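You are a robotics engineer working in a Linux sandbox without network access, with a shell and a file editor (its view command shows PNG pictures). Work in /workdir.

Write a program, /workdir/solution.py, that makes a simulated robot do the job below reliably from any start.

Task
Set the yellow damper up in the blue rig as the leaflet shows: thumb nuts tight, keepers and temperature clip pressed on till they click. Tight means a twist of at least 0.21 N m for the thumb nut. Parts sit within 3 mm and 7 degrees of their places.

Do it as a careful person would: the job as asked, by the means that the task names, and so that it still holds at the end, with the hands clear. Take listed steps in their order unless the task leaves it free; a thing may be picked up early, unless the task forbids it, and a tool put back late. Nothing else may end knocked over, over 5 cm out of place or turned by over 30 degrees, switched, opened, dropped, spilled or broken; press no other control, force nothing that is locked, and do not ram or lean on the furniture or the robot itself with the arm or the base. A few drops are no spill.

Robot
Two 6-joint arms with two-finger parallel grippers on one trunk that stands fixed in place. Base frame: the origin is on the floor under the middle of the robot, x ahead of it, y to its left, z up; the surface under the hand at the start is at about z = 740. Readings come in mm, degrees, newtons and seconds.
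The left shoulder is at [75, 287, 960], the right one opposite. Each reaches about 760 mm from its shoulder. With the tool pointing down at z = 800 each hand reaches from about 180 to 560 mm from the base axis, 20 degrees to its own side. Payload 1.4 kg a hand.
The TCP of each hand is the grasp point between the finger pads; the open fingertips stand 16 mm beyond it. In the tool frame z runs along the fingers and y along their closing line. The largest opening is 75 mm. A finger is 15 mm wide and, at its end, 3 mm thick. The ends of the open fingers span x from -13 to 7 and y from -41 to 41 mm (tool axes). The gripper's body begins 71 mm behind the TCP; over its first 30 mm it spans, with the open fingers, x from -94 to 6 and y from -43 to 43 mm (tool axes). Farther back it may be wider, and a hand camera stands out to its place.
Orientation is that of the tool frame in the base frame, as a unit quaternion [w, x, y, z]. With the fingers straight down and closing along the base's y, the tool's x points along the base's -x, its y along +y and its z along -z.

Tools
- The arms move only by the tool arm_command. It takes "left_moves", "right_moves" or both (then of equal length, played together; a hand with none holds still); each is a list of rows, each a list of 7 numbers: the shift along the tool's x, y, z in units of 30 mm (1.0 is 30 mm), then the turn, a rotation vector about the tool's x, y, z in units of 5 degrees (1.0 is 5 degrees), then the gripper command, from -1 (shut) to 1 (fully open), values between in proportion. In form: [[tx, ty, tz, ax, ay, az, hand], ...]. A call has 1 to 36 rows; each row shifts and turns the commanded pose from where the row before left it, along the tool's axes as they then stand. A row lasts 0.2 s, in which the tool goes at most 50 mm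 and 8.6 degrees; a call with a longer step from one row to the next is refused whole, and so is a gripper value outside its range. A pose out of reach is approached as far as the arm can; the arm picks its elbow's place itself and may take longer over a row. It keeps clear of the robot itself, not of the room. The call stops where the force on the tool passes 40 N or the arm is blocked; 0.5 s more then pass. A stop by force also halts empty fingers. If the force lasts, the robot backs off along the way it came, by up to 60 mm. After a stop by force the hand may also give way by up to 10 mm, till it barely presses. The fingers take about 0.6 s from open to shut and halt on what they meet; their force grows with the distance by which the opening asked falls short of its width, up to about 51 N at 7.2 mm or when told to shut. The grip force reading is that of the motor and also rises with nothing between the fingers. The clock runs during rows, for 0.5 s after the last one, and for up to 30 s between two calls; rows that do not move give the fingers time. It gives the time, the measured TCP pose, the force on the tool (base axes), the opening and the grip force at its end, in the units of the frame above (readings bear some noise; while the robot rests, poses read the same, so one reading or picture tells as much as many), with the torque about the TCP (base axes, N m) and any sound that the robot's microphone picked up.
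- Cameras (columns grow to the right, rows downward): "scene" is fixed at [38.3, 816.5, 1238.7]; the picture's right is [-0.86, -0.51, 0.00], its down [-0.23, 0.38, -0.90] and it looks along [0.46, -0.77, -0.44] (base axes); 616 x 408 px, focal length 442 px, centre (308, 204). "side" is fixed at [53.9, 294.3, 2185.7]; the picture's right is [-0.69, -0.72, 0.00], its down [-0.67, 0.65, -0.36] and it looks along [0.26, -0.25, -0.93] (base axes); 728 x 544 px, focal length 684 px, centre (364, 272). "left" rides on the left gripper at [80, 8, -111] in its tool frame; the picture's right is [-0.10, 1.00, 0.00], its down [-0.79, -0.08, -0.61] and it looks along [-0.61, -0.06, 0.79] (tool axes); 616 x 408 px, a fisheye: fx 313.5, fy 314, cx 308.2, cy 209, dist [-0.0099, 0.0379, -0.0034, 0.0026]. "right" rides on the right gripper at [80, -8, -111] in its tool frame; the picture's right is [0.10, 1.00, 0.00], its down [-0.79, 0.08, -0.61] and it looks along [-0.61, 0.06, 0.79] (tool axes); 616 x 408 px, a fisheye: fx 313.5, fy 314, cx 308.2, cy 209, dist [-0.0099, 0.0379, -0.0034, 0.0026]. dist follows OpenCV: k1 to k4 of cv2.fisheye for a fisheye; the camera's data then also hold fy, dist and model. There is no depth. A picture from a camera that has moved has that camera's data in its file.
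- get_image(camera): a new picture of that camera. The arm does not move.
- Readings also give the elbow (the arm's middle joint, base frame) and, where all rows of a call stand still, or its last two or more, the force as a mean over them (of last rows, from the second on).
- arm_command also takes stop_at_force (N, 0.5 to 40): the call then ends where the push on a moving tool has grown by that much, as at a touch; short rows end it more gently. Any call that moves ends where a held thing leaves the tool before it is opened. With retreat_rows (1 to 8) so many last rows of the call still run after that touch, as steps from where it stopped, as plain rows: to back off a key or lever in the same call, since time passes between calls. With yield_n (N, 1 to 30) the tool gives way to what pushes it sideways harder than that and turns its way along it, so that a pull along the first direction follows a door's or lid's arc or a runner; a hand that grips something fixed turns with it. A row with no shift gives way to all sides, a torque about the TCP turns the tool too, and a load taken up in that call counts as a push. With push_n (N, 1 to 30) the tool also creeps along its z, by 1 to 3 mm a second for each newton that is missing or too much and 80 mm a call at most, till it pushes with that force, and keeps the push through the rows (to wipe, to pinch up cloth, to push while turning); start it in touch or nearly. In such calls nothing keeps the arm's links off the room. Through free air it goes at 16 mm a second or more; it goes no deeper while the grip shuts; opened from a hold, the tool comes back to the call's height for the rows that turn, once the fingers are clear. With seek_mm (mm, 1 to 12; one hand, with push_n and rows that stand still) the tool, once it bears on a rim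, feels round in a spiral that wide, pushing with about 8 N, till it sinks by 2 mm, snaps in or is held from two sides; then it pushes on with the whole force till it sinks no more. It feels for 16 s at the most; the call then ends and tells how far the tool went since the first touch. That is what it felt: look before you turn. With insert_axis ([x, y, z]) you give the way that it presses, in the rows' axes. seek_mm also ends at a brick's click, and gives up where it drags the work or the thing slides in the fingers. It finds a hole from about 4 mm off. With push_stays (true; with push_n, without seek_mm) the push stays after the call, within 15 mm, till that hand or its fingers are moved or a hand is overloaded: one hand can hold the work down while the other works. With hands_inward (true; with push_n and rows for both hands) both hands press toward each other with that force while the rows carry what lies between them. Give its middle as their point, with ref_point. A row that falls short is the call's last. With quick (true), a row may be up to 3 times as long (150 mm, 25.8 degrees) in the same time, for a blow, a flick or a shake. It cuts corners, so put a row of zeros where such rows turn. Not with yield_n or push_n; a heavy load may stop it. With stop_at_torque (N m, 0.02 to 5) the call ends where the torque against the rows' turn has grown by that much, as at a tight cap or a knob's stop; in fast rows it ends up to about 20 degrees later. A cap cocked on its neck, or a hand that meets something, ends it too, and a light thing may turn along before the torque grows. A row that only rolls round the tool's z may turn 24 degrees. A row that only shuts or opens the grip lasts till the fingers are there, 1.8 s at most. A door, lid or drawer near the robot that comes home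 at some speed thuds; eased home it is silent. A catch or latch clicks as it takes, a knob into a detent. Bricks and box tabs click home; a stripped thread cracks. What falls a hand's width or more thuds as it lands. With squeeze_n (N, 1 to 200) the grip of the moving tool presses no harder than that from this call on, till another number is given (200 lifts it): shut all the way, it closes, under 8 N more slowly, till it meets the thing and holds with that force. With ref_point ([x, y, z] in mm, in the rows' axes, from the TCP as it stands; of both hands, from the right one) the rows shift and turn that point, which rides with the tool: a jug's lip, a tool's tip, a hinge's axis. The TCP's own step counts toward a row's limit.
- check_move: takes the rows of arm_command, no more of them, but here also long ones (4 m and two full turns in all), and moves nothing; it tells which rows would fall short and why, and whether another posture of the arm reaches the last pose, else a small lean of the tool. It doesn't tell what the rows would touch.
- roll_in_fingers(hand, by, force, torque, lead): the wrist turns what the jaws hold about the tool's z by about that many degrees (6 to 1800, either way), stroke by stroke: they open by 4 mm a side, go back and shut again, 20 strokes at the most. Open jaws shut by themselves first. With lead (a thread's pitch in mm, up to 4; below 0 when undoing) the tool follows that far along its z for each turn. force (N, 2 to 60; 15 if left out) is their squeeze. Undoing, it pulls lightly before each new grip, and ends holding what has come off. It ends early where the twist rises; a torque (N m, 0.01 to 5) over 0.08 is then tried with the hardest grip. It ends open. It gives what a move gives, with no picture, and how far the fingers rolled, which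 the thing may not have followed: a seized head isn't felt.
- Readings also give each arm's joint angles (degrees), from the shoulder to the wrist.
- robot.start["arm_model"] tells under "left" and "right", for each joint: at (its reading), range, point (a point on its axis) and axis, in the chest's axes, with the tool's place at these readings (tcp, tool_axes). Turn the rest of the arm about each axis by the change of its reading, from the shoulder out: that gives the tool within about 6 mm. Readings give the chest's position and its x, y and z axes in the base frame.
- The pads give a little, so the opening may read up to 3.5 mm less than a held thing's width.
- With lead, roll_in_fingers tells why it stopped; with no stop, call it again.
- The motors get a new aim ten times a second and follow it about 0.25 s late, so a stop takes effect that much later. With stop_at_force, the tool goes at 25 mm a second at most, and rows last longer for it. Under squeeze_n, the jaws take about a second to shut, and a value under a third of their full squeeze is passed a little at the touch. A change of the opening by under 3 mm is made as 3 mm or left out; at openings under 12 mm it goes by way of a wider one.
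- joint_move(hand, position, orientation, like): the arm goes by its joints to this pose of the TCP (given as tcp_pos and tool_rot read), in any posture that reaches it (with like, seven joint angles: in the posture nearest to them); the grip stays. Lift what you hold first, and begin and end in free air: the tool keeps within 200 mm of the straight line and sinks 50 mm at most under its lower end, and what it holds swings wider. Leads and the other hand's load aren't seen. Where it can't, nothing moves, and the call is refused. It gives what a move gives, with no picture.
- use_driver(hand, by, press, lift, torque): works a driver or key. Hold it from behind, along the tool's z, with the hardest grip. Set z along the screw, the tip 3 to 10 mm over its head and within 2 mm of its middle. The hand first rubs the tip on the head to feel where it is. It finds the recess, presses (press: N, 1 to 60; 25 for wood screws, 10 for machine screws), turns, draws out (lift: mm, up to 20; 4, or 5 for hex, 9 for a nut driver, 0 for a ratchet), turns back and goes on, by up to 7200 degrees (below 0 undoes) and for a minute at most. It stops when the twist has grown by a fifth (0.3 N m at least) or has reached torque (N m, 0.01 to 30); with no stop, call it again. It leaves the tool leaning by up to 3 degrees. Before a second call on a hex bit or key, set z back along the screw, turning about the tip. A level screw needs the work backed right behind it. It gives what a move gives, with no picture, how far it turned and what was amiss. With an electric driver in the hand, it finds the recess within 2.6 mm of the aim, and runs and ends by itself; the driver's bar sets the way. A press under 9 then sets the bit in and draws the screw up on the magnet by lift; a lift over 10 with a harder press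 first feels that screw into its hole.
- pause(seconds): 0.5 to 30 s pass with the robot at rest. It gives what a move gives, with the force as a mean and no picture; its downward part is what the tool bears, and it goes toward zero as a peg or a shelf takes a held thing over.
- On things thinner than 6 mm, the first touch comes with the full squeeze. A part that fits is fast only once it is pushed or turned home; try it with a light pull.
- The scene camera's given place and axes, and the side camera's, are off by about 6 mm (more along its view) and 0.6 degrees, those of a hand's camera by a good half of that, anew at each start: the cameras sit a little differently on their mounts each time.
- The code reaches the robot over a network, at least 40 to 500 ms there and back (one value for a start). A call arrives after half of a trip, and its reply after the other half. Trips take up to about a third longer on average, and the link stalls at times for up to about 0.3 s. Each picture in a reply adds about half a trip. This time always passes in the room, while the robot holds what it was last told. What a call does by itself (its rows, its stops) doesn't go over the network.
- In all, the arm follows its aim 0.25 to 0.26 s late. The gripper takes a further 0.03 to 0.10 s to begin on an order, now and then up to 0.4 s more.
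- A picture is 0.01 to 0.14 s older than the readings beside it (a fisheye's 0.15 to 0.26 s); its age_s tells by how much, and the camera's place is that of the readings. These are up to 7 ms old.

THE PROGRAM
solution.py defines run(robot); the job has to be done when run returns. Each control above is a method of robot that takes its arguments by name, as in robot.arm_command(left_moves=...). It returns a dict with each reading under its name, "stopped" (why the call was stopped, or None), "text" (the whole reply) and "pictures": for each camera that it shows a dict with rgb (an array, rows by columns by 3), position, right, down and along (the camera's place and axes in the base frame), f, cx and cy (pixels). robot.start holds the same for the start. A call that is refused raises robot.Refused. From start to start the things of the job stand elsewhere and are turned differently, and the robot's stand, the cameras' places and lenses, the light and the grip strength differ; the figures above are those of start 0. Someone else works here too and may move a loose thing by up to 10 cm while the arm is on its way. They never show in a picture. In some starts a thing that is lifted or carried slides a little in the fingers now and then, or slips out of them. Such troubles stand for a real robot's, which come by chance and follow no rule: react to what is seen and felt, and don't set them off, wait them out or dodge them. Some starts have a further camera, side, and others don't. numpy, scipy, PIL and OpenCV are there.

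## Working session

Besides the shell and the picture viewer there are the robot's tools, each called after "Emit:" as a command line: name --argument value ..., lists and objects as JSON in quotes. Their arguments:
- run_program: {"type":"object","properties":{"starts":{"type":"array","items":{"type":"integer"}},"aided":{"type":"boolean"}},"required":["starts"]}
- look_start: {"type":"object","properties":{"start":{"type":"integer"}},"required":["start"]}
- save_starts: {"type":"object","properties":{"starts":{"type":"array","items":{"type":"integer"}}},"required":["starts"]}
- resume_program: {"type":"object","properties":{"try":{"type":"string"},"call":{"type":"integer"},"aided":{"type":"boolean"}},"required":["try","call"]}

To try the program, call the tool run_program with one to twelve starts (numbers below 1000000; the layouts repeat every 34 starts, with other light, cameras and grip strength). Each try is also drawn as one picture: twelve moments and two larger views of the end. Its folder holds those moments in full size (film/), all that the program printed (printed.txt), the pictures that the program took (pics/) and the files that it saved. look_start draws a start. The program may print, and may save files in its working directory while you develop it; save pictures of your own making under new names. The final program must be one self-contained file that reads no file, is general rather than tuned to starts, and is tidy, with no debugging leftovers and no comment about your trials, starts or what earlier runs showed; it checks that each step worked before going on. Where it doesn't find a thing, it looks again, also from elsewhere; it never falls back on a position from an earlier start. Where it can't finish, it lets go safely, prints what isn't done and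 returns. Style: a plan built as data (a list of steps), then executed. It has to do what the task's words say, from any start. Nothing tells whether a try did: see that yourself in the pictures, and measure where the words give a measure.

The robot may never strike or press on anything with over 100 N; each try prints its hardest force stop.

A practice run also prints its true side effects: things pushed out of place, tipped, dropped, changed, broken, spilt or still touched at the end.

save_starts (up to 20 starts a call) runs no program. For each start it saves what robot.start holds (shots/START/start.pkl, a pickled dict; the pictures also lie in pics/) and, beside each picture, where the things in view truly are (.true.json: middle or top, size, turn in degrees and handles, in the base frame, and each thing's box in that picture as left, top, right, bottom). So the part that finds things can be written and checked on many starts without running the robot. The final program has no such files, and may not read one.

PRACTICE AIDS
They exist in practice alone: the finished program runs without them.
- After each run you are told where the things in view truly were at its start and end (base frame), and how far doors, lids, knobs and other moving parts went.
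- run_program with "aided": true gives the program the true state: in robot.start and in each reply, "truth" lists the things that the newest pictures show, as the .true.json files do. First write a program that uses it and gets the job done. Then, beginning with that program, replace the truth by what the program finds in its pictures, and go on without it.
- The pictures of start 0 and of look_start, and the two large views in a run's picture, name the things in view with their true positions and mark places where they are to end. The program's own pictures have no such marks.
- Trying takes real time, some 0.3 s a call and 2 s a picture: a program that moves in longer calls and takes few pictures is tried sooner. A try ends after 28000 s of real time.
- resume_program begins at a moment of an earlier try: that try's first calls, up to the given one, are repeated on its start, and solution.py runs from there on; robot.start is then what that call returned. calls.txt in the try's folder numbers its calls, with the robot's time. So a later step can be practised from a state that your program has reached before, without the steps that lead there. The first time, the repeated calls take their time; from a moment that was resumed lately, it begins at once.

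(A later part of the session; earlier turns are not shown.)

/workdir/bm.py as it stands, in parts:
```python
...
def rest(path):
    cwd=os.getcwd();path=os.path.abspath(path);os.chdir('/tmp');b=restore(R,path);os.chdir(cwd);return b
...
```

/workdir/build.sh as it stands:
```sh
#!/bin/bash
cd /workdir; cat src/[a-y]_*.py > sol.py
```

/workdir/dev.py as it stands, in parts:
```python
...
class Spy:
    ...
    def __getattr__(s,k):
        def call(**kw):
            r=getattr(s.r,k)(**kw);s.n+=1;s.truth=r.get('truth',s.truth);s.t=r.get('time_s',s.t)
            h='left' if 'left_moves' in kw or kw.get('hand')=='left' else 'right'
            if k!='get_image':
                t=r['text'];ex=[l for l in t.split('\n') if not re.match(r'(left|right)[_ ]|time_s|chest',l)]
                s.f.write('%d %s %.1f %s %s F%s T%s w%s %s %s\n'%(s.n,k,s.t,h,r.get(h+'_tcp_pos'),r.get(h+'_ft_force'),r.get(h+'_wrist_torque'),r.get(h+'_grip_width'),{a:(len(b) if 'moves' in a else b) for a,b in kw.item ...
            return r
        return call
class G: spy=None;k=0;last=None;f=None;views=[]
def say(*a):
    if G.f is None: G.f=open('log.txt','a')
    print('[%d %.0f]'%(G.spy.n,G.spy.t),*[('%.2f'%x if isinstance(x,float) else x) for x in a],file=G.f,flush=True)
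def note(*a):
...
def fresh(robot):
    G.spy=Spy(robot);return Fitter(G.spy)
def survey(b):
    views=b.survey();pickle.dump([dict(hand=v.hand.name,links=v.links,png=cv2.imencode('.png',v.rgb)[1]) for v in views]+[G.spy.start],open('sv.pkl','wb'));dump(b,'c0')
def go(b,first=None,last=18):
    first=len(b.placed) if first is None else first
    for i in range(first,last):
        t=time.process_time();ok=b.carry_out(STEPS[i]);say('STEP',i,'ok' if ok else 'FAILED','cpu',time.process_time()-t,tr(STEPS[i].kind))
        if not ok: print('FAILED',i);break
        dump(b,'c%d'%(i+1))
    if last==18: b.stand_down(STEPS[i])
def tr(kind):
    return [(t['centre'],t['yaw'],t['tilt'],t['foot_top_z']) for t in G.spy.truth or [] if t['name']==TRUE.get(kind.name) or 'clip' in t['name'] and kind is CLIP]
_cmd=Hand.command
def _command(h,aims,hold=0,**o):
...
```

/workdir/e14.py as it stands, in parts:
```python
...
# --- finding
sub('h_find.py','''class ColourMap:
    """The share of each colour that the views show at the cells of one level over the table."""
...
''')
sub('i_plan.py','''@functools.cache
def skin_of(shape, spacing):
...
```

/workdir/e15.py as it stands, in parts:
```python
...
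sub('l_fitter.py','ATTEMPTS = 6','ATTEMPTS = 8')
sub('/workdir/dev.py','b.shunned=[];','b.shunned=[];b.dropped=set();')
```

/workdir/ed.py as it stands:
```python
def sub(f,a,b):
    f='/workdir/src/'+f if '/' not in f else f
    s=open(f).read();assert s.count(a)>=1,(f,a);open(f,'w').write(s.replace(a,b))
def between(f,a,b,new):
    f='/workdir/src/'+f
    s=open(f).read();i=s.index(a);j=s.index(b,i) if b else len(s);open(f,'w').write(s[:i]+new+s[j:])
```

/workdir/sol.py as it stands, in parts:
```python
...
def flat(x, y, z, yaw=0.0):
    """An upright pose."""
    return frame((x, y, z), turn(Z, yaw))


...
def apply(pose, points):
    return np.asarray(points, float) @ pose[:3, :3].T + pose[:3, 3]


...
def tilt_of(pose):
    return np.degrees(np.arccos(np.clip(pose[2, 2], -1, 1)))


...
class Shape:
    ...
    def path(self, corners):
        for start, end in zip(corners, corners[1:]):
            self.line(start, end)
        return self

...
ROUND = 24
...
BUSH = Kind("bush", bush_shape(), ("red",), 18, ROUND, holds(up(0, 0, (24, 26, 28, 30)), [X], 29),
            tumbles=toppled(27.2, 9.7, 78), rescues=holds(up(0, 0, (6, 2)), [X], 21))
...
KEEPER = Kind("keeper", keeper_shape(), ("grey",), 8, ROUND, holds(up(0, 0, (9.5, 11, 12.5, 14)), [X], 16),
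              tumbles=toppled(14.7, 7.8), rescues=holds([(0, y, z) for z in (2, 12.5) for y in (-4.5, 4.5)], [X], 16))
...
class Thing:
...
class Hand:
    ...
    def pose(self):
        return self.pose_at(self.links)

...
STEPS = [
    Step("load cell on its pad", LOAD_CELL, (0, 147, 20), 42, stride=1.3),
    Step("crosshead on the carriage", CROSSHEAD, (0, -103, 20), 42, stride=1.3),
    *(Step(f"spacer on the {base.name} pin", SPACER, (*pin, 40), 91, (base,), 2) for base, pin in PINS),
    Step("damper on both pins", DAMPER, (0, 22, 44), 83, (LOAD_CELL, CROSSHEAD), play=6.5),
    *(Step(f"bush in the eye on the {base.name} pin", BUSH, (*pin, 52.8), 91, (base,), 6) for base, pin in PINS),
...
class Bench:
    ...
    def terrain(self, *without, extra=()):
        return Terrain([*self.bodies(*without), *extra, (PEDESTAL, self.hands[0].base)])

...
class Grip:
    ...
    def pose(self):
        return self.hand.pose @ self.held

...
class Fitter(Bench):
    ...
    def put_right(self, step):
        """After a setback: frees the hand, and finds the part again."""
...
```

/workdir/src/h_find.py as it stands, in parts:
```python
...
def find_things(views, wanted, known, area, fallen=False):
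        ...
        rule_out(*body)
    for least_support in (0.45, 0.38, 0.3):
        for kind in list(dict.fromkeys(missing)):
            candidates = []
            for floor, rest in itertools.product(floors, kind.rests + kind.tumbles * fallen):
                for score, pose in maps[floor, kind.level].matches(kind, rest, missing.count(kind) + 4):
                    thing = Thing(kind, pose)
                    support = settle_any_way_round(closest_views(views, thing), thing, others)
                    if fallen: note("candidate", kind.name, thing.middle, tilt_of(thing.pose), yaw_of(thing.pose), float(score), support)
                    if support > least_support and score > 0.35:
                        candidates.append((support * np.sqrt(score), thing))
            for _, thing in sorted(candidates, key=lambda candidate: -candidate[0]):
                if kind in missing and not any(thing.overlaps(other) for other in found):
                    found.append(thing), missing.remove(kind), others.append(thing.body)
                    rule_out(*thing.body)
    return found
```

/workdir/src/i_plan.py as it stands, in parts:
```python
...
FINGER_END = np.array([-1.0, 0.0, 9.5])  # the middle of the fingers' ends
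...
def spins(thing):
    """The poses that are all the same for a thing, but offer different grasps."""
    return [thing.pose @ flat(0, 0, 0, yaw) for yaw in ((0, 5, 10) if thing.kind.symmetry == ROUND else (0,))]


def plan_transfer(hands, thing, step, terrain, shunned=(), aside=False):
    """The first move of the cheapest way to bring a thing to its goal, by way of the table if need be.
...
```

```bash
cd /workdir; cat > e17.py <<'E'
from ed import *
sub('i_plan.py','''((0, 5, 10) if thing.kind.symmetry == ROUND else (0,))]''','''((0, 5, 10) if thing.spin == 0 else (0,))]''')
E
python e17.py; ./build.sh; cat > t_flip.py <<'E'
from bm import *
def flip(kind,pose,step):
    t=Thing(kind,pose);s=''
    t0=time.process_time()
    for k in range(4):
        x=plan_transfer(b.hands,t,step,b.terrain(t))
        if not x: s+=' NONE';break
        tool=t.pose@x.grasp
        s+=' | %s c%d pitch %d at %s -> tilt %d (%d,%d) pitch %d'%(x.hand.name[0],x.cost,-np.degrees(np.arcsin(tool[2,0])),apply(x.grasp,FINGER_END).round(),tilt_of(x.target),*x.target[:2,3],-np.degrees(np.arcsin((x.target@x.grasp)[2,0])))
        if x.final: break
        t.pose=x.target
    print(kind.name,pose[:3,3].round(),round(tilt_of(pose)),s,'%.1fs'%(time.process_time()-t0),flush=True)
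for k,st in ((KEEPER,12),(BUSH,6)):
    b=rest('runs/043_start%s/c%d.pkl'%(sys.argv[1],st))
    for r in k.tumbles:
        for p in ((-140,-60,0,20),(-40,-50,14,70),(100,-250,0,110)):
            flip(k,flat(*p)@r,STEPS[st])
E
python t_flip.py 52 > /tmp/a1 & python t_flip.py 54 > /tmp/a2; wait; cat /tmp/a1 /tmp/a2
```

```text
keeper [-140.  -60.   15.] 180  NONE 17.3s
keeper [-40. -50.  29.] 180  NONE 14.4s
keeper [ 100. -250.   15.] 180  NONE 14.5s
keeper [-143.  -53.    8.] 90  | l c49 pitch 19 at [0. 4. 2.] -> tilt 90 (-160,87) pitch 20 | l c33 pitch -35 at [ 0.  4. 12.] -> tilt 0 (-66,92) pitch 55 32.5s
keeper [-47. -47.  22.] 90  | l c75 pitch 35 at [ 0.  5. 12.] -> tilt 90 (-160,87) pitch 35 | l c33 pitch -35 at [ 0.  4. 12.] -> tilt 0 (-66,92) pitch 55 31.8s
keeper [  93. -253.    8.] 90  | r c51 pitch 24 at [ 0.  4. 12.] -> tilt 90 (-241,72) pitch 24 | l c33 pitch -35 at [ 0.  4. 12.] -> tilt 0 (-66,92) pitch 55 28.8s
bush [-140.  -60.   27.] 180  NONE 9.0s
bush [-40. -50.  41.] 180  NONE 9.3s
bush [ 100. -250.   27.] 180  NONE 8.7s
bush [-145.  -47.   10.] 78  | r c22 pitch 12 at [0. 0. 2.] -> tilt 78 (-203,-226) pitch 12 | r c7 pitch -27 at [ 0.  0. 24.] -> tilt 0 (0,-103) pitch 50 9.9s
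bush [-53. -45.  24.] 78  | l c48 pitch 47 at [ 0.  0. 24.] -> tilt 78 (-166,-148) pitch 47 | r c7 pitch -27 at [ 0.  0. 24.] -> tilt 0 (0,-103) pitch 50 8.7s
bush [  87. -255.   10.] 78  | r c23 pitch 27 at [ 0.  0. 24.] -> tilt 78 (-203,-253) pitch 27 | r c7 pitch -23 at [ 0.  0. 24.] -> tilt 0 (0,-102) pitch 55 8.8s
keeper [-140.  -60.   15.] 180  NONE 10.2s
keeper [-40. -50.  29.] 180  NONE 8.9s
keeper [ 100. -250.   15.] 180  NONE 9.7s
keeper [-143.  -53.    8.] 90  | l c53 pitch -14 at [ 0.  4. 12.] -> tilt 90 (-185,234) pitch -14 | l c34 pitch -35 at [ 0.  4. 12.] -> tilt 0 (-66,92) pitch 55 18.1s
keeper [-47. -47.  22.] 90  | l c108 pitch 35 at [ 0.  5. 12.] -> tilt 90 (-121,-292) pitch 35 | r c63 pitch -14 at [0. 4. 2.] -> tilt 90 (-185,-245) pitch -14 | l c44 pitch -30 at [ 0.  4. 12.] -> tilt 0 (-66,92) pitch 59 26.6s
keeper [  93. -253.    8.] 90  | r c77 pitch 14 at [0. 4. 2.] -> tilt 90 (-118,-307) pitch 14 | l c62 pitch 50 at [ 0.  5. 12.] -> tilt 0 (-66,92) pitch -40 18.7s
bush [-140.  -60.   27.] 180  NONE 6.7s
bush [-40. -50.  41.] 180  NONE 6.4s
bush [ 100. -250.   27.] 180  NONE 7.1s
bush [-145.  -47.   10.] 78  | l c9 pitch -18 at [ 0.  0. 26.] -> tilt 0 (0,-103) pitch 59 0.4s
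bush [-53. -45.  24.] 78  | r c30 pitch -7 at [ 0. -0. 26.] -> tilt 78 (-120,-306) pitch -7 | r c7 pitch -27 at [ 0.  0. 24.] -> tilt 0 (0,-103) pitch 50 6.3s
bush [  87. -255.   10.] 78  | r c22 pitch 17 at [ 0.  0. 24.] -> tilt 78 (-29,-330) pitch 17 | r c7 pitch -18 at [ 0.  0. 24.] -> tilt 0 (0,-103) pitch 59 6.7s
```

```bash
cd /workdir; python - <<'E'
from ed import *
sub('/workdir/dev.py','''            r=getattr(s.r,k)(**kw);s.n+=1''','''            key='left_moves' if 'left_moves' in kw else 'right_moves'
            if G.drop and G.carrying and k=='arm_command' and len(kw[key])>=9:
                j=min(G.drop,len(kw[key])-4);G.drop=0;rows=[list(x) for x in kw[key][:j+3]]
                for x in rows[j:]: x[6]=1
                s.r.arm_command(**{key:rows});r=s.r.arm_command(**{key:[[0,0,0,0,0,0,-1]]*3});s.n+=2;r['stopped']='forced drop';return r
            r=getattr(s.r,k)(**kw);s.n+=1''')
sub('/workdir/dev.py','class G: spy=None;','class G: drop=0;carrying=False;drops={};spy=None;')
sub('/workdir/dev.py','''        t=time.process_time();ok=''','''        if any(j in failed for j in NEEDS.get(i,())): failed.add(i);continue
        G.drop=G.drops.get(i,0);t=time.process_time();ok=''')
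sub('/workdir/dev.py','''        if not ok: print('FAILED',i);break
''','''        if not ok:
            print('FAILED',i);failed.add(i)
            if i<5: break
            b.doubtful=None
            with contextlib.suppress(Setback): b.put_right(STEPS[i])
''')
sub('/workdir/dev.py','''if first is None else first
''','''if first is None else first;failed=set()
''')
open('/workdir/dev.py','a').write('''NEEDS={7:[5],8:[6],9:[7],10:[8],12:[11],13:[11],16:[15],17:[16]}
_travel=Bench.travel
def _trav(b,hand,pose,grip=None):
    G.carrying=bool(grip)
    try: return _travel(b,hand,pose,grip)
    finally: G.carrying=False
Bench.travel=_trav
_again=Fitter.find_again
def _ag(b,thing,step):
    try: _again(b,thing,step)
    finally: say('again',thing.kind.name,[(t.middle,round(tilt_of(t.pose))) for t in b.loose if t.kind is thing.kind],tr(thing.kind))
Fitter.find_again=_ag
''')
sub('h_find.py','if fallen: note(','if fallen and support > 0.3: note(')
E
./build.sh; cat > solution.py <<'E'
import sys;sys.path.insert(0,'/workdir')
from dev import *
DROPS={35:{5:7,14:5},37:{9:8,15:6},38:{12:6,16:8},39:{7:6,13:8},40:{6:5,11:7},41:{10:7,14:9},42:{2:8,12:9},43:{4:6,13:5},44:{0:8,9:5},45:{8:8,10:9},62:{1:6,15:9},63:{6:9,17:6}}
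def run(robot):
    G.drops=DROPS[int(re.findall(r'start(\d+)',os.getcwd())[-1])]
    b=fresh(robot);survey(b);go(b)
E
python -c "import solution"; cp -r src src_bak5
```

```text
(no output)
```

Emit:
run_program --starts '[35,37,38,39,40,41,42,43,44,45,62,63]' --aided true

```text
start 35: the program ran to its end; ended at 2852 s after 1361 calls; force stops 0; side effects: none; picture: runs/045_start35/film.png
truly, at the start (base frame, mm): load cell middle [503.0, 507.0, 775.0], turned -8.0 degrees; crosshead block middle [469.0, -169.0, 775.0], turned 36.0 degrees; test damper middle [212.0, 187.0, 758.0], turned -84.0 degrees; eye spacer middle [218.0, 497.0, 746.0], turned 36.0 degrees; eye bush middle [537.0, 346.0, 753.0], turned 174.0 degrees; eye washer middle [391.0, 564.0, 760.0], turned -103.0 degrees; load weight middle [242.0, -23.0, 747.0], turned 162.0 degrees; eye spacer middle [217.0, -108.0, 746.0], turned -10.0 degrees; eye bush middle [517.0, 146.0, 753.0], turned -39.0 degrees; eye washer middle [378.0, 506.0, 760.0], turned -103.0 degrees; load weight middle [518.0, -27.0, 747.0], turned -176.0 degrees; stroke sensor middle [277.0, 175.0, 748.0], turned -91.0 degrees; load saddle middle [313.0, -168.0, 762.0], turned 23.0 degrees; thumb nut middle [244.0, 582.0, 748.0], turned 120.0 degrees; sensor keeper middle [220.0, 360.0, 747.0], turned -107.0 degrees; thumb nut middle [579.0, -61.0, 748.0], turned 103.0 degrees
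truly, at the end (base frame, mm): load cell middle [414.0, 356.0, 795.0], turned -92.0 degrees; crosshead block middle [414.0, 62.0, 795.0], turned -89.0 degrees; test damper middle [414.0, 200.0, 802.0], turned -90.0 degrees; eye spacer middle [414.0, 325.0, 786.0], turned 72.0 degrees; eye bush middle [413.0, 325.0, 806.0], turned 129.0 degrees; eye washer middle [413.0, 325.0, 821.0], turned -153.0 degrees; load weight middle [414.0, 205.0, 839.0], turned -107.0 degrees; eye spacer middle [414.0, 75.0, 786.0], turned -98.0 degrees; eye bush middle [414.0, 75.0, 806.0], turned -75.0 degrees; eye washer middle [414.0, 75.0, 821.0], turned 118.0 degrees; load weight middle [415.0, 205.0, 853.0], turned -175.0 degrees; stroke sensor middle [349.0, 169.0, 778.0], turned -90.0 degrees; load saddle middle [414.0, 205.0, 842.0], turned 90.0 degrees; thumb nut middle [414.0, 325.0, 831.0], turned 173.0 degrees; sensor keeper middle [349.0, 270.0, 790.0], turned -122.0 degrees; thumb nut middle [414.0, 75.0, 831.0], turned -126.0 degrees
bush in the eye on the load cell pin: forced drop
keeper on the left stud: it has slid too far in the fingers
keeper on the left stud: it has slid too far in the fingers
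keeper on the left stud: it has slid too far in the fingers
temperature clip on the green band: forced drop

start 37: the program ran to its end; ended at 2244 s after 1226 calls; force stops 0; side effects: none; picture: runs/045_start37/film.png
truly, at the start (base frame, mm): load cell middle [614.0, 519.0, 775.0], turned 141.0 degrees; crosshead block middle [599.0, -228.0, 775.0], turned -57.0 degrees; test damper middle [221.0, 187.0, 758.0], turned -92.0 degrees; eye spacer middle [273.0, 405.0, 746.0], turned -61.0 degrees; eye bush middle [210.0, 473.0, 753.0], turned 127.0 degrees; eye washer middle [430.0, 537.0, 760.0], turned -100.0 degrees; load weight middle [390.0, -275.0, 747.0], turned -82.0 degrees; eye spacer middle [239.0, -30.0, 746.0], turned -97.0 degrees; eye bush middle [335.0, -2.0, 753.0], turned -54.0 degrees; eye washer middle [420.0, 478.0, 760.0], turned -100.0 degrees; load weight middle [459.0, -142.0, 747.0], turned -12.0 degrees; stroke sensor middle [291.0, 195.0, 748.0], turned -99.0 degrees; load saddle middle [599.0, -104.0, 762.0], turned -62.0 degrees; thumb nut middle [333.0, 477.0, 748.0], turned -49.0 degrees; sensor keeper middle [292.0, 543.0, 747.0], turned 107.0 degrees; thumb nut middle [335.0, -147.0, 748.0], turned 122.0 degrees
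truly, at the end (base frame, mm): load cell middle [465.0, 356.0, 795.0], turned -91.0 degrees; crosshead block middle [465.0, 62.0, 795.0], turned -90.0 degrees; test damper middle [465.0, 199.0, 802.0], turned -90.0 degrees; eye spacer middle [465.0, 325.0, 786.0], turned -123.0 degrees; eye bush middle [465.0, 324.0, 806.0], turned 28.0 degrees; eye washer middle [465.0, 325.0, 821.0], turned -89.0 degrees; load weight middle [465.0, 205.0, 853.0], turned -86.0 degrees; eye spacer middle [464.0, 75.0, 786.0], turned -177.0 degrees; eye bush middle [464.0, 74.0, 806.0], turned -31.0 degrees; eye washer middle [464.0, 75.0, 821.0], turned 120.0 degrees; load weight middle [465.0, 205.0, 839.0], turned 26.0 degrees; stroke sensor middle [399.0, 170.0, 778.0], turned -90.0 degrees; load saddle middle [465.0, 205.0, 842.0], turned -90.0 degrees; thumb nut middle [465.0, 325.0, 831.0], turned -176.0 degrees; sensor keeper middle [399.0, 270.0, 790.0], turned 42.0 degrees; thumb nut middle [465.0, 75.0, 831.0], turned -97.0 degrees
thumb nut tight on the load cell pin: forced drop
keeper on the right stud: it isn't where it was
saddle on its posts: forced drop

start 38: the program ran to its end; ended at 2641 s after 1263 calls; force stops 0; side effects: none; picture: runs/045_start38/film.png
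truly, at the start (base frame, mm): load cell middle [586.0, 182.0, 775.0], turned 123.0 degrees; crosshead block middle [597.0, -144.0, 775.0], turned 78.0 degrees; test damper middle [227.0, -5.0, 758.0], turned -92.0 degrees; eye spacer middle [400.0, 450.0, 746.0], turned 178.0 degrees; eye bush middle [227.0, 225.0, 753.0], turned -61.0 degrees; eye washer middle [495.0, 429.0, 760.0], turned -88.0 degrees; load weight middle [387.0, -220.0, 747.0], turned -9.0 degrees; eye spacer middle [289.0, -100.0, 746.0], turned 4.0 degrees; eye bush middle [358.0, 12.0, 753.0], turned -79.0 degrees; eye washer middle [497.0, 369.0, 760.0], turned -88.0 degrees; load weight middle [269.0, -235.0, 747.0], turned 81.0 degrees; stroke sensor middle [295.0, 123.0, 748.0], turned -102.0 degrees; load saddle middle [539.0, -339.0, 762.0], turned -68.0 degrees; thumb nut middle [311.0, 354.0, 748.0], turned -142.0 degrees; sensor keeper middle [454.0, 585.0, 747.0], turned 17.0 degrees; thumb nut middle [457.0, -242.0, 748.0], turned -175.0 degrees
truly, at the end (base frame, mm): load cell middle [464.0, 256.0, 795.0], turned -92.0 degrees; crosshead block middle [465.0, -38.0, 795.0], turned -89.0 degrees; test damper middle [464.0, 101.0, 802.0], turned -90.0 degrees; eye spacer middle [463.0, 225.0, 786.0], turned 141.0 degrees; eye bush middle [464.0, 225.0, 806.0], turned 58.0 degrees; eye washer middle [464.0, 225.0, 821.0], turned -165.0 degrees; load weight middle [465.0, 105.0, 853.0], turned 56.0 degrees; eye spacer middle [465.0, -26.0, 786.0], turned -31.0 degrees; eye bush middle [465.0, -25.0, 806.0], turned -92.0 degrees; eye washer middle [465.0, -26.0, 821.0], turned -172.0 degrees; load weight middle [465.0, 106.0, 839.0], turned -119.0 degrees; stroke sensor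 middle [399.0, 70.0, 778.0], turned -90.0 degrees; load saddle middle [465.0, 105.0, 842.0], turned -90.0 degrees; thumb nut middle [464.0, 225.0, 831.0], turned -109.0 degrees; sensor keeper middle [399.0, 170.0, 790.0], turned -83.0 degrees; thumb nut middle [465.0, -25.0, 831.0], turned -44.0 degrees
keeper on the left stud: forced drop
first weight on the saddle: it isn't where it was
first weight on the saddle: forced drop

start 39: the program ran to its end; ended at 3443 s after 1829 calls; force stops 0; side effects: none; picture: runs/045_start39/film.png
truly, at the start (base frame, mm): load cell middle [722.0, 308.0, 775.0], turned -149.0 degrees; crosshead block middle [327.0, -314.0, 775.0], turned -56.0 degrees; test damper middle [312.0, -5.0, 758.0], turned -96.0 degrees; eye spacer middle [327.0, 318.0, 746.0], turned 74.0 degrees; eye bush middle [647.0, 75.0, 753.0], turned 164.0 degrees; eye washer middle [421.0, 330.0, 760.0], turned -90.0 degrees; load weight middle [467.0, -537.0, 747.0], turned 97.0 degrees; eye spacer middle [418.0, -405.0, 746.0], turned -67.0 degrees; eye bush middle [288.0, -198.0, 753.0], turned 138.0 degrees; eye washer middle [422.0, 270.0, 760.0], turned -90.0 degrees; load weight middle [606.0, -457.0, 747.0], turned -43.0 degrees; stroke sensor middle [399.0, -56.0, 748.0], turned -89.0 degrees; load saddle middle [438.0, -318.0, 762.0], turned -117.0 degrees; thumb nut middle [497.0, 340.0, 748.0], turned 148.0 degrees; sensor keeper middle [279.0, 176.0, 747.0], turned 65.0 degrees; thumb nut middle [247.0, -88.0, 748.0], turned 175.0 degrees
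truly, at the end (base frame, mm): load cell middle [515.0, 156.0, 795.0], turned -91.0 degrees; crosshead block middle [514.0, -138.0, 795.0], turned -90.0 degrees; test damper middle [513.0, 0.0, 802.0], turned -90.0 degrees; eye spacer middle [513.0, 125.0, 786.0], turned 7.0 degrees; eye bush middle [513.0, 125.0, 806.0], turned 147.0 degrees; eye washer middle [436.0, 313.0, 749.0], turned -110.0 degrees; load weight middle [514.0, 5.0, 853.0], turned 152.0 degrees; eye spacer middle [514.0, -126.0, 786.0], turned -15.0 degrees; eye bush middle [514.0, -125.0, 806.0], turned 90.0 degrees; eye washer middle [514.0, 125.0, 821.0], turned 166.0 degrees; load weight middle [515.0, 4.0, 839.0], turned 2.0 degrees; stroke sensor middle [449.0, -30.0, 778.0], turned -90.0 degrees; load saddle middle [515.0, 4.0, 842.0], turned -90.0 degrees; thumb nut middle [514.0, 125.0, 831.0], turned -125.0 degrees; sensor keeper middle [449.0, 70.0, 790.0], turned 113.0 degrees; thumb nut middle [247.0, -88.0, 748.0], turned 175.0 degrees
spacer on the crosshead pin: it isn't where it was
washer on the load cell pin: forced drop
washer on the crosshead pin: it is nowhere to be seen
washer on the crosshead pin: it is nowhere to be seen
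washer on the crosshead pin: it is nowhere to be seen
washer on the crosshead pin: it is nowhere to be seen
washer on the crosshead pin: it is nowhere to be seen
washer on the crosshead pin: it is nowhere to be seen
washer on the crosshead pin: it is nowhere to be seen
washer on the crosshead pin: it is nowhere to be seen
FAILED 8
keeper on the right stud: forced drop

start 40: the program ran to its end; ended at 655 s after 347 calls; force stops 0; side effects: none; picture: runs/045_start40/film.png
truly, at the start (base frame, mm): load cell middle [658.0, 495.0, 775.0], turned 91.0 degrees; crosshead block middle [494.0, -315.0, 775.0], turned 174.0 degrees; test damper middle [372.0, 131.0, 758.0], turned -95.0 degrees; eye spacer middle [342.0, 468.0, 746.0], turned 122.0 degrees; eye bush middle [431.0, 319.0, 753.0], turned -178.0 degrees; eye washer middle [566.0, 485.0, 760.0], turned -78.0 degrees; load weight middle [411.0, -190.0, 747.0], turned 78.0 degrees; eye spacer middle [426.0, -86.0, 746.0], turned 143.0 degrees; eye bush middle [400.0, -353.0, 753.0], turned -84.0 degrees; eye washer middle [579.0, 426.0, 760.0], turned -78.0 degrees; load weight middle [340.0, -111.0, 747.0], turned -102.0 degrees; stroke sensor middle [435.0, 104.0, 748.0], turned -85.0 degrees; load saddle middle [671.0, -154.0, 762.0], turned -37.0 degrees; thumb nut middle [302.0, 87.0, 748.0], turned 58.0 degrees; sensor keeper middle [567.0, 543.0, 747.0], turned -163.0 degrees; thumb nut middle [526.0, -209.0, 748.0], turned 79.0 degrees
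truly, at the end (base frame, mm): load cell middle [467.0, 419.0, 758.0], turned 89.0 degrees; crosshead block middle [494.0, -315.0, 775.0], turned 174.0 degrees; test damper middle [382.0, 132.0, 758.0], turned -111.0 degrees; eye spacer middle [342.0, 468.0, 746.0], turned 122.0 degrees; eye bush middle [459.0, 257.0, 753.0], turned -153.0 degrees; eye washer middle [353.0, 418.0, 760.0], turned -110.0 degrees; load weight middle [411.0, -190.0, 747.0], turned 78.0 degrees; eye spacer middle [426.0, -86.0, 746.0], turned 143.0 degrees; eye bush middle [400.0, -353.0, 753.0], turned -84.0 degrees; eye washer middle [342.0, 350.0, 760.0], turned -82.0 degrees; load weight middle [340.0, -111.0, 747.0], turned -102.0 degrees; stroke sensor middle [436.0, 102.0, 748.0], turned -89.0 degrees; load saddle middle [671.0, -154.0, 762.0], turned -37.0 degrees; thumb nut middle [302.0, 87.0, 748.0], turned 58.0 degrees; sensor keeper middle [567.0, 543.0, 747.0], turned -163.0 degrees; thumb nut middle [526.0, -209.0, 748.0], turned 79.0 degrees
load cell on its pad: something is in the hand's way
load cell on its pad: something is in the hand's way
load cell on its pad: something is in the hand's way
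load cell on its pad: something is in the hand's way
load cell on its pad: something is in the hand's way
load cell on its pad: something is in the hand's way
load cell on its pad: it isn't where it was
load cell on its pad: it is nowhere to be seen
FAILED 0

start 41: the program ran to its end; ended at 744 s after 357 calls; force stops 0; side effects: none; picture: runs/045_start41/film.png
truly, at the start (base frame, mm): load cell middle [263.0, 429.0, 775.0], turned 10.0 degrees; crosshead block middle [301.0, -230.0, 775.0], turned 15.0 degrees; test damper middle [263.0, 76.0, 758.0], turned -91.0 degrees; eye spacer middle [268.0, 269.0, 746.0], turned 179.0 degrees; eye bush middle [533.0, 386.0, 753.0], turned -2.0 degrees; eye washer middle [472.0, 461.0, 760.0], turned -93.0 degrees; load weight middle [476.0, -254.0, 747.0], turned 84.0 degrees; eye spacer middle [204.0, 192.0, 746.0], turned 18.0 degrees; eye bush middle [330.0, -61.0, 753.0], turned 157.0 degrees; eye washer middle [469.0, 401.0, 760.0], turned -93.0 degrees; load weight middle [406.0, -343.0, 747.0], turned 131.0 degrees; stroke sensor middle [346.0, 142.0, 748.0], turned -90.0 degrees; load saddle middle [568.0, -305.0, 762.0], turned 19.0 degrees; thumb nut middle [562.0, 272.0, 748.0], turned -151.0 degrees; sensor keeper middle [683.0, 378.0, 747.0], turned -79.0 degrees; thumb nut middle [270.0, -151.0, 748.0], turned 25.0 degrees
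truly, at the end (base frame, mm): load cell middle [466.0, 256.0, 795.0], turned -89.0 degrees; crosshead block middle [465.0, -38.0, 795.0], turned -90.0 degrees; test damper middle [263.0, 76.0, 758.0], turned -91.0 degrees; eye spacer middle [466.0, 224.0, 786.0], turned -131.0 degrees; eye bush middle [533.0, 386.0, 753.0], turned -2.0 degrees; eye washer middle [472.0, 461.0, 760.0], turned -93.0 degrees; load weight middle [476.0, -254.0, 747.0], turned 84.0 degrees; eye spacer middle [204.0, 192.0, 746.0], turned 18.0 degrees; eye bush middle [330.0, -61.0, 753.0], turned 157.0 degrees; eye washer middle [469.0, 401.0, 760.0], turned -93.0 degrees; load weight middle [406.0, -343.0, 747.0], turned 131.0 degrees; stroke sensor middle [346.0, 142.0, 748.0], turned -90.0 degrees; load saddle middle [568.0, -305.0, 762.0], turned 19.0 degrees; thumb nut middle [562.0, 272.0, 748.0], turned -151.0 degrees; sensor keeper middle [683.0, 378.0, 747.0], turned -79.0 degrees; thumb nut middle [270.0, -151.0, 748.0], turned 25.0 degrees
spacer on the crosshead pin: it isn't where it was
spacer on the crosshead pin: it isn't where it was
spacer on the crosshead pin: it isn't where it was
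spacer on the crosshead pin: it isn't where it was
spacer on the crosshead pin: it isn't where it was
spacer on the crosshead pin: it isn't where it was
spacer on the crosshead pin: it isn't where it was
spacer on the crosshead pin: it isn't where it was
FAILED 3

start 42: the program ran to its end; ended at 2137 s after 1064 calls; force stops 0; side effects: none; picture: runs/045_start42/film.png
truly, at the start (base frame, mm): load cell middle [494.0, 589.0, 775.0], turned 154.0 degrees; crosshead block middle [665.0, -170.0, 775.0], turned 36.0 degrees; test damper middle [278.0, 255.0, 758.0], turned -90.0 degrees; eye spacer middle [407.0, 306.0, 746.0], turned 84.0 degrees; eye bush middle [600.0, 404.0, 753.0], turned 133.0 degrees; eye washer middle [443.0, 504.0, 760.0], turned -89.0 degrees; load weight middle [321.0, -65.0, 747.0], turned -12.0 degrees; eye spacer middle [392.0, -36.0, 746.0], turned 103.0 degrees; eye bush middle [607.0, 44.0, 753.0], turned -14.0 degrees; eye washer middle [444.0, 444.0, 760.0], turned -89.0 degrees; load weight middle [428.0, -265.0, 747.0], turned 155.0 degrees; stroke sensor middle [351.0, 121.0, 748.0], turned -78.0 degrees; load saddle middle [338.0, -179.0, 762.0], turned 116.0 degrees; thumb nut middle [541.0, 442.0, 748.0], turned 116.0 degrees; sensor keeper middle [314.0, 509.0, 747.0], turned 157.0 degrees; thumb nut middle [297.0, -257.0, 748.0], turned -111.0 degrees
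truly, at the end (base frame, mm): load cell middle [515.0, 306.0, 795.0], turned -91.0 degrees; crosshead block middle [515.0, 12.0, 795.0], turned -90.0 degrees; test damper middle [515.0, 149.0, 802.0], turned -90.0 degrees; eye spacer middle [515.0, 275.0, 786.0], turned 136.0 degrees; eye bush middle [515.0, 275.0, 806.0], turned 58.0 degrees; eye washer middle [514.0, 275.0, 821.0], turned -162.0 degrees; load weight middle [515.0, 156.0, 839.0], turned 43.0 degrees; eye spacer middle [515.0, 25.0, 786.0], turned 124.0 degrees; eye bush middle [515.0, 25.0, 806.0], turned -32.0 degrees; eye washer middle [514.0, 25.0, 821.0], turned -51.0 degrees; load weight middle [515.0, 156.0, 853.0], turned -121.0 degrees; stroke sensor middle [449.0, 120.0, 778.0], turned -90.0 degrees; load saddle middle [515.0, 155.0, 842.0], turned 90.0 degrees; thumb nut middle [515.0, 275.0, 831.0], turned -151.0 degrees; sensor keeper middle [449.0, 220.0, 790.0], turned -121.0 degrees; thumb nut middle [515.0, 25.0, 831.0], turned 40.0 degrees
spacer on the load cell pin: forced drop
keeper on the left stud: forced drop

start 43: the program ran to its end; ended at 572 s after 276 calls; force stops 0; side effects: none; picture: runs/045_start43/film.png
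truly, at the start (base frame, mm): load cell middle [544.0, 409.0, 775.0], turned 47.0 degrees; crosshead block middle [583.0, -273.0, 775.0], turned 167.0 degrees; test damper middle [250.0, -24.0, 758.0], turned -90.0 degrees; eye spacer middle [552.0, 309.0, 746.0], turned -138.0 degrees; eye bush middle [358.0, 282.0, 753.0], turned -169.0 degrees; eye washer middle [377.0, 405.0, 760.0], turned -70.0 degrees; load weight middle [313.0, -199.0, 747.0], turned 5.0 degrees; eye spacer middle [273.0, -295.0, 746.0], turned -57.0 degrees; eye bush middle [226.0, -397.0, 753.0], turned -144.0 degrees; eye washer middle [398.0, 348.0, 760.0], turned -70.0 degrees; load weight middle [507.0, -359.0, 747.0], turned 158.0 degrees; stroke sensor middle [329.0, -19.0, 748.0], turned -78.0 degrees; load saddle middle [397.0, -303.0, 762.0], turned -22.0 degrees; thumb nut middle [333.0, 476.0, 748.0], turned 130.0 degrees; sensor keeper middle [274.0, 358.0, 747.0], turned 128.0 degrees; thumb nut middle [233.0, -232.0, 748.0], turned -13.0 degrees
truly, at the end (base frame, mm): load cell middle [465.0, 206.0, 795.0], turned -90.0 degrees; crosshead block middle [465.0, -88.0, 795.0], turned -90.0 degrees; test damper middle [356.0, -28.0, 758.0], turned -88.0 degrees; eye spacer middle [466.0, 175.0, 786.0], turned -153.0 degrees; eye bush middle [358.0, 282.0, 753.0], turned -169.0 degrees; eye washer middle [377.0, 405.0, 760.0], turned -70.0 degrees; load weight middle [313.0, -199.0, 747.0], turned 5.0 degrees; eye spacer middle [465.0, -75.0, 786.0], turned -102.0 degrees; eye bush middle [226.0, -397.0, 753.0], turned -144.0 degrees; eye washer middle [398.0, 348.0, 760.0], turned -70.0 degrees; load weight middle [507.0, -359.0, 747.0], turned 158.0 degrees; stroke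 sensor middle [307.0, -19.0, 748.0], turned -93.0 degrees; load saddle middle [397.0, -303.0, 762.0], turned -22.0 degrees; thumb nut middle [333.0, 476.0, 748.0], turned 130.0 degrees; sensor keeper middle [274.0, 358.0, 747.0], turned 128.0 degrees; thumb nut middle [233.0, -232.0, 748.0], turned -13.0 degrees
damper on both pins: forced drop
damper on both pins: no hand can take it
damper on both pins: no hand can take it
damper on both pins: no hand can take it
damper on both pins: no hand can take it
damper on both pins: no hand can take it
damper on both pins: no hand can take it
damper on both pins: no hand can take it
FAILED 4

start 44: the program ran to its end; ended at 2758 s after 1187 calls; force stops 0; side effects: none; picture: runs/045_start44/film.png
truly, at the start (base frame, mm): load cell middle [662.0, 389.0, 775.0], turned -37.0 degrees; crosshead block middle [550.0, -446.0, 775.0], turned 104.0 degrees; test damper middle [258.0, -36.0, 758.0], turned -94.0 degrees; eye spacer middle [316.0, 426.0, 746.0], turned 97.0 degrees; eye bush middle [418.0, 279.0, 753.0], turned 147.0 degrees; eye washer middle [324.0, 252.0, 760.0], turned -85.0 degrees; load weight middle [285.0, -478.0, 747.0], turned -168.0 degrees; eye spacer middle [552.0, -300.0, 746.0], turned -69.0 degrees; eye bush middle [373.0, -308.0, 753.0], turned 58.0 degrees; eye washer middle [330.0, 193.0, 760.0], turned -85.0 degrees; load weight middle [237.0, -341.0, 747.0], turned -102.0 degrees; stroke sensor middle [332.0, 39.0, 748.0], turned 82.0 degrees; load saddle middle [413.0, -441.0, 762.0], turned 160.0 degrees; thumb nut middle [316.0, 334.0, 748.0], turned -65.0 degrees; sensor keeper middle [512.0, 331.0, 747.0], turned -97.0 degrees; thumb nut middle [338.0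, -204.0, 748.0], turned 122.0 degrees
truly, at the end (base frame, mm): load cell middle [464.0, 156.0, 795.0], turned -92.0 degrees; crosshead block middle [464.0, -138.0, 795.0], turned -89.0 degrees; test damper middle [464.0, 0.0, 802.0], turned -90.0 degrees; eye spacer middle [463.0, 125.0, 786.0], turned 15.0 degrees; eye bush middle [463.0, 125.0, 806.0], turned 72.0 degrees; eye washer middle [464.0, 126.0, 821.0], turned 11.0 degrees; load weight middle [465.0, 4.0, 853.0], turned -57.0 degrees; eye spacer middle [464.0, -125.0, 786.0], turned -38.0 degrees; eye bush middle [464.0, -125.0, 806.0], turned 117.0 degrees; eye washer middle [464.0, -125.0, 821.0], turned -87.0 degrees; load weight middle [466.0, 4.0, 839.0], turned 99.0 degrees; stroke sensor middle [399.0, -30.0, 778.0], turned -90.0 degrees; load saddle middle [465.0, 4.0, 842.0], turned -90.0 degrees; thumb nut middle [463.0, 125.0, 831.0], turned -7.0 degrees; sensor keeper middle [399.0, 70.0, 790.0], turned -117.0 degrees; thumb nut middle [464.0, -125.0, 831.0], turned -155.0 degrees
load cell on its pad: forced drop
thumb nut tight on the load cell pin: forced drop
thumb nut tight on the load cell pin: stopped in row 16 (left hand): the held thing left the tool; the commanded pose is now the measured one
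temperature clip on the green band: it isn't where it was

start 45: the program ran to its end; ended at 2015 s after 1050 calls; force stops 0; side effects: none; picture: runs/045_start45/film.png
truly, at the start (base frame, mm): load cell middle [645.0, 392.0, 775.0], turned -174.0 degrees; crosshead block middle [637.0, -204.0, 775.0], turned 64.0 degrees; test damper middle [245.0, 35.0, 758.0], turned -95.0 degrees; eye spacer middle [494.0, 411.0, 746.0], turned 8.0 degrees; eye bush middle [580.0, 190.0, 753.0], turned -27.0 degrees; eye washer middle [384.0, 398.0, 760.0], turned -84.0 degrees; load weight middle [257.0, -382.0, 747.0], turned 25.0 degrees; eye spacer middle [263.0, -170.0, 746.0], turned -80.0 degrees; eye bush middle [592.0, -342.0, 753.0], turned -174.0 degrees; eye washer middle [390.0, 339.0, 760.0], turned -84.0 degrees; load weight middle [405.0, -330.0, 747.0], turned 174.0 degrees; stroke sensor middle [336.0, 81.0, 748.0], turned -99.0 degrees; load saddle middle [517.0, -278.0, 762.0], turned 91.0 degrees; thumb nut middle [311.0, 287.0, 748.0], turned 82.0 degrees; sensor keeper middle [258.0, 458.0, 747.0], turned 61.0 degrees; thumb nut middle [296.0, -282.0, 748.0], turned -103.0 degrees
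truly, at the end (base frame, mm): load cell middle [465.0, 206.0, 795.0], turned -91.0 degrees; crosshead block middle [465.0, -88.0, 795.0], turned -90.0 degrees; test damper middle [465.0, 49.0, 802.0], turned -90.0 degrees; eye spacer middle [464.0, 175.0, 786.0], turned -22.0 degrees; eye bush middle [464.0, 174.0, 806.0], turned -94.0 degrees; eye washer middle [465.0, 175.0, 821.0], turned -110.0 degrees; load weight middle [466.0, 54.0, 853.0], turned 170.0 degrees; eye spacer middle [465.0, -76.0, 786.0], turned -2.0 degrees; eye bush middle [466.0, -76.0, 806.0], turned -150.0 degrees; eye washer middle [558.0, 216.0, 741.0], turned -107.0 degrees; load weight middle [466.0, 54.0, 839.0], turned -144.0 degrees; stroke sensor middle [399.0, 20.0, 778.0], turned -90.0 degrees; load saddle middle [466.0, 54.0, 842.0], turned 90.0 degrees; thumb nut middle [464.0, 175.0, 831.0], turned -142.0 degrees; sensor keeper middle [399.0, 120.0, 790.0], turned -29.0 degrees; thumb nut middle [296.0, -282.0, 748.0], turned -103.0 degrees
load cell on its pad: stopped in row 9 (left hand): the held thing left the tool; the commanded pose is now the measured one
spacer on the crosshead pin: it isn't where it was
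washer on the crosshead pin: forced drop
washer on the crosshead pin: no hand can take it
washer on the crosshead pin: no hand can take it
washer on the crosshead pin: no hand can take it
washer on the crosshead pin: no hand can take it
washer on the crosshead pin: no hand can take it
washer on the crosshead pin: no hand can take it
washer on the crosshead pin: no hand can take it
FAILED 8

start 62: the program ran to its end; ended at 3119 s after 1645 calls; force stops 0; side effects: none; picture: runs/045_start62/film.png
truly, at the start (base frame, mm): load cell middle [696.0, 409.0, 775.0], turned -74.0 degrees; crosshead block middle [501.0, -343.0, 775.0], turned 160.0 degrees; test damper middle [300.0, 55.0, 758.0], turned 94.0 degrees; eye spacer middle [467.0, 411.0, 746.0], turned -78.0 degrees; eye bush middle [284.0, 230.0, 753.0], turned -177.0 degrees; eye washer middle [590.0, 447.0, 760.0], turned -100.0 degrees; load weight middle [319.0, -439.0, 747.0], turned 95.0 degrees; eye spacer middle [384.0, -170.0, 746.0], turned -39.0 degrees; eye bush middle [352.0, -295.0, 753.0], turned 117.0 degrees; eye washer middle [580.0, 388.0, 760.0], turned -100.0 degrees; load weight middle [296.0, -177.0, 747.0], turned 86.0 degrees; stroke sensor middle [397.0, 101.0, 748.0], turned -91.0 degrees; load saddle middle [641.0, -83.0, 762.0], turned -167.0 degrees; thumb nut middle [289.0, 439.0, 748.0], turned 27.0 degrees; sensor keeper middle [353.0, 513.0, 747.0], turned -4.0 degrees; thumb nut middle [388.0, -52.0, 748.0], turned -149.0 degrees
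truly, at the end (base frame, mm): load cell middle [515.0, 256.0, 795.0], turned -92.0 degrees; crosshead block middle [515.0, -37.0, 795.0], turned -90.0 degrees; test damper middle [514.0, 100.0, 802.0], turned -90.0 degrees; eye spacer middle [513.0, 225.0, 786.0], turned -110.0 degrees; eye bush middle [514.0, 225.0, 806.0], turned 172.0 degrees; eye washer middle [514.0, 225.0, 821.0], turned -160.0 degrees; load weight middle [319.0, -439.0, 747.0], turned 95.0 degrees; eye spacer middle [514.0, -25.0, 786.0], turned -41.0 degrees; eye bush middle [514.0, -25.0, 806.0], turned 177.0 degrees; eye washer middle [514.0, -25.0, 821.0], turned -129.0 degrees; load weight middle [296.0, -177.0, 747.0], turned 86.0 degrees; stroke sensor middle [449.0, 70.0, 778.0], turned -90.0 degrees; load saddle middle [621.0, 64.0, 760.0], turned 2.0 degrees; thumb nut middle [514.0, 225.0, 831.0], turned 42.0 degrees; sensor keeper middle [449.0, 170.0, 790.0], turned -73.0 degrees; thumb nut middle [514.0, -25.0, 831.0], turned -58.0 degrees
crosshead on the carriage: forced drop
saddle on its posts: forced drop
saddle on its posts: it is nowhere to be seen
saddle on its posts: it is nowhere to be seen
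saddle on its posts: it is nowhere to be seen
saddle on its posts: it is nowhere to be seen
saddle on its posts: it is nowhere to be seen
saddle on its posts: it is nowhere to be seen
saddle on its posts: it is nowhere to be seen
FAILED 15

start 63: the program ran to its end; ended at 3324 s after 1539 calls; force stops 0; side effects: none; picture: runs/045_start63/film.png
truly, at the start (base frame, mm): load cell middle [575.0, 360.0, 775.0], turned -179.0 degrees; crosshead block middle [273.0, -227.0, 775.0], turned 158.0 degrees; test damper middle [263.0, 8.0, 758.0], turned -92.0 degrees; eye spacer middle [542.0, 243.0, 746.0], turned -171.0 degrees; eye bush middle [203.0, 56.0, 753.0], turned -169.0 degrees; eye washer middle [394.0, 439.0, 760.0], turned -104.0 degrees; load weight middle [264.0, -341.0, 747.0], turned 163.0 degrees; eye spacer middle [200.0, -63.0, 746.0], turned 138.0 degrees; eye bush middle [569.0, -198.0, 753.0], turned 47.0 degrees; eye washer middle [379.0, 381.0, 760.0], turned -104.0 degrees; load weight middle [343.0, -416.0, 747.0], turned 70.0 degrees; stroke sensor middle [335.0, -48.0, 748.0], turned 99.0 degrees; load saddle middle [369.0, -339.0, 762.0], turned 89.0 degrees; thumb nut middle [238.0, 213.0, 748.0], turned -143.0 degrees; sensor keeper middle [527.0, 304.0, 747.0], turned -38.0 degrees; thumb nut middle [472.0, -281.0, 748.0], turned 168.0 degrees
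truly, at the end (base frame, mm): load cell middle [465.0, 206.0, 795.0], turned -91.0 degrees; crosshead block middle [466.0, -88.0, 795.0], turned -91.0 degrees; test damper middle [465.0, 49.0, 802.0], turned -89.0 degrees; eye spacer middle [464.0, 175.0, 786.0], turned 180.0 degrees; eye bush middle [464.0, 175.0, 806.0], turned -121.0 degrees; eye washer middle [464.0, 175.0, 821.0], turned -112.0 degrees; load weight middle [465.0, 56.0, 839.0], turned -62.0 degrees; eye spacer middle [466.0, -75.0, 786.0], turned 77.0 degrees; eye bush middle [466.0, -76.0, 806.0], turned -152.0 degrees; eye washer middle [465.0, -76.0, 821.0], turned 179.0 degrees; load weight middle [465.0, 56.0, 853.0], turned 141.0 degrees; stroke sensor middle [303.0, -151.0, 748.0], turned -105.0 degrees; load saddle middle [465.0, 55.0, 842.0], turned 90.0 degrees; thumb nut middle [464.0, 175.0, 831.0], turned -142.0 degrees; sensor keeper middle [527.0, 304.0, 747.0], turned -38.0 degrees; thumb nut middle [466.0, -75.0, 831.0], turned -65.0 degrees
load cell on its pad: stopped (left hand): the held thing left the tool; the commanded pose is now the measured one
bush in the eye on the load cell pin: it has slid too far in the fingers
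bush in the eye on the crosshead pin: forced drop
bush in the eye on the crosshead pin: it has slid too far in the fingers
thumb nut tight on the load cell pin: stopped in row 6 (left hand): the held thing left the tool; the commanded pose is now the measured one
sensor on its studs: stopped in row 7 (right hand): the held thing left the tool; the commanded pose is now the measured one
sensor on its studs: it has slid too far in the fingers
sensor on its studs: something is in the hand's way
sensor on its studs: something is in the hand's way
sensor on its studs: something is in the hand's way
sensor on its studs: it isn't where it was
sensor on its studs: it isn't where it was
sensor on its studs: it isn't where it was
FAILED 11
second weight on the saddle: forced drop
```

```bash
cd /workdir; cut -c1-230 runs/045_start40/log.txt | head -70
```

```text
[84 145] calibrated 23 54.62 [-0.01 -0.01 -0.01 -0.03  0.03 -0.03 -0.53 -0.   -0.19 -0.    0.26 -0.44 -0.06  0.5  -0.   -0.89  0.31 -0.99 -0.63 -0.44 -0.21 -0.03  0.28  0.93  0.35 -0.24 -0.   -0.45 -0.1  -0.2   0.09 -1.26  1.56
  0.    0.2  -0.03 -0.74  0.23  0.   -1.1   0.01 -0.43  0.89  0.07  0.23  0.03 -0.28  0.4  -0.99 -0.07  0.  ]
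[84 145] washer 0.27 638 [-0.34 -0.4   0.   -0.   -0.    0.  ]
[84 145] washer 0.28 636 [-0.04 -0.3  -0.    0.    0.   -0.  ]
[84 145] missing []
[84 145] checkpoint c0
[84 145] == load cell on its pad left 26.22 9.60 False 0.00 pitch 45.00 at [ 0.  0. 36.] [ 93.01 398.63   0.  ]
[88 182] pick look step [-1.37  0.37 -0.17 -0.   -0.    0.04] sup 0.51 n 412
[96 196] shut 8.80 9.60 [ 1.16  0.31  0.65  0.05 -0.05 -0.24]
[101 204] held step [-0.57 -0.12  0.53  0.54  1.18  0.05] sup 0.12 n 304
[103 209] SETBACK something is in the hand's way
[109 220] held step [ 0.1  -0.19  0.5   0.07 -0.29 -0.06] sup 0.11 n 306
[112 225] SETBACK something is in the hand's way
[118 236] held step [-0.15 -0.02 -0.03  0.19 -0.68 -0.08] sup 0.09 n 306
[121 242] SETBACK something is in the hand's way
[127 249] held step [ 0.21  0.03  0.37 -0.12  0.4   0.05] sup 0.06 n 304
[131 256] SETBACK something is in the hand's way
[137 266] held step [-0.03 -0.04 -0.14  0.14  0.18  0.02] sup 0.06 n 308
[144 278] SETBACK something is in the hand's way
[150 289] held step [-0.07 -0.01 -0.14  0.04  0.06 -0.02] sup 0.04 n 309
[159 304] SETBACK something is in the hand's way
[165 310] held step [-0.06 -0.01 -0.14  0.14 -0.86 -0.09] sup 0.04 n 306
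[170 318] dip [0.68 0.59 0.  ] [ 4.18  0.07 -0.22  0.19] -> [3.41 1.16 1.17] [-3.8 -1.1  2.7]
[173 322] == load cell on its pad left 5.83 36.00 True 0.00 pitch 10.00 at [ 0. 32. 14.] [-76.66 321.37   0.  ]
[177 333] pick look step [ 0.4  -0.24 -0.02  0.    0.    0.29] sup 0.04 n 336
[177 333] SETBACK it isn't where it was
[269 490] again load cell [] [([467.0, 419.0, 758.0], 89.0, 90, [740.0, 776.0])]
[345 635] SETBACK it is nowhere to be seen
[345 635] STEP 0 FAILED cpu 72.93 [([467.0, 419.0, 758.0], 89.0, 90, [740.0, 776.0])]
```

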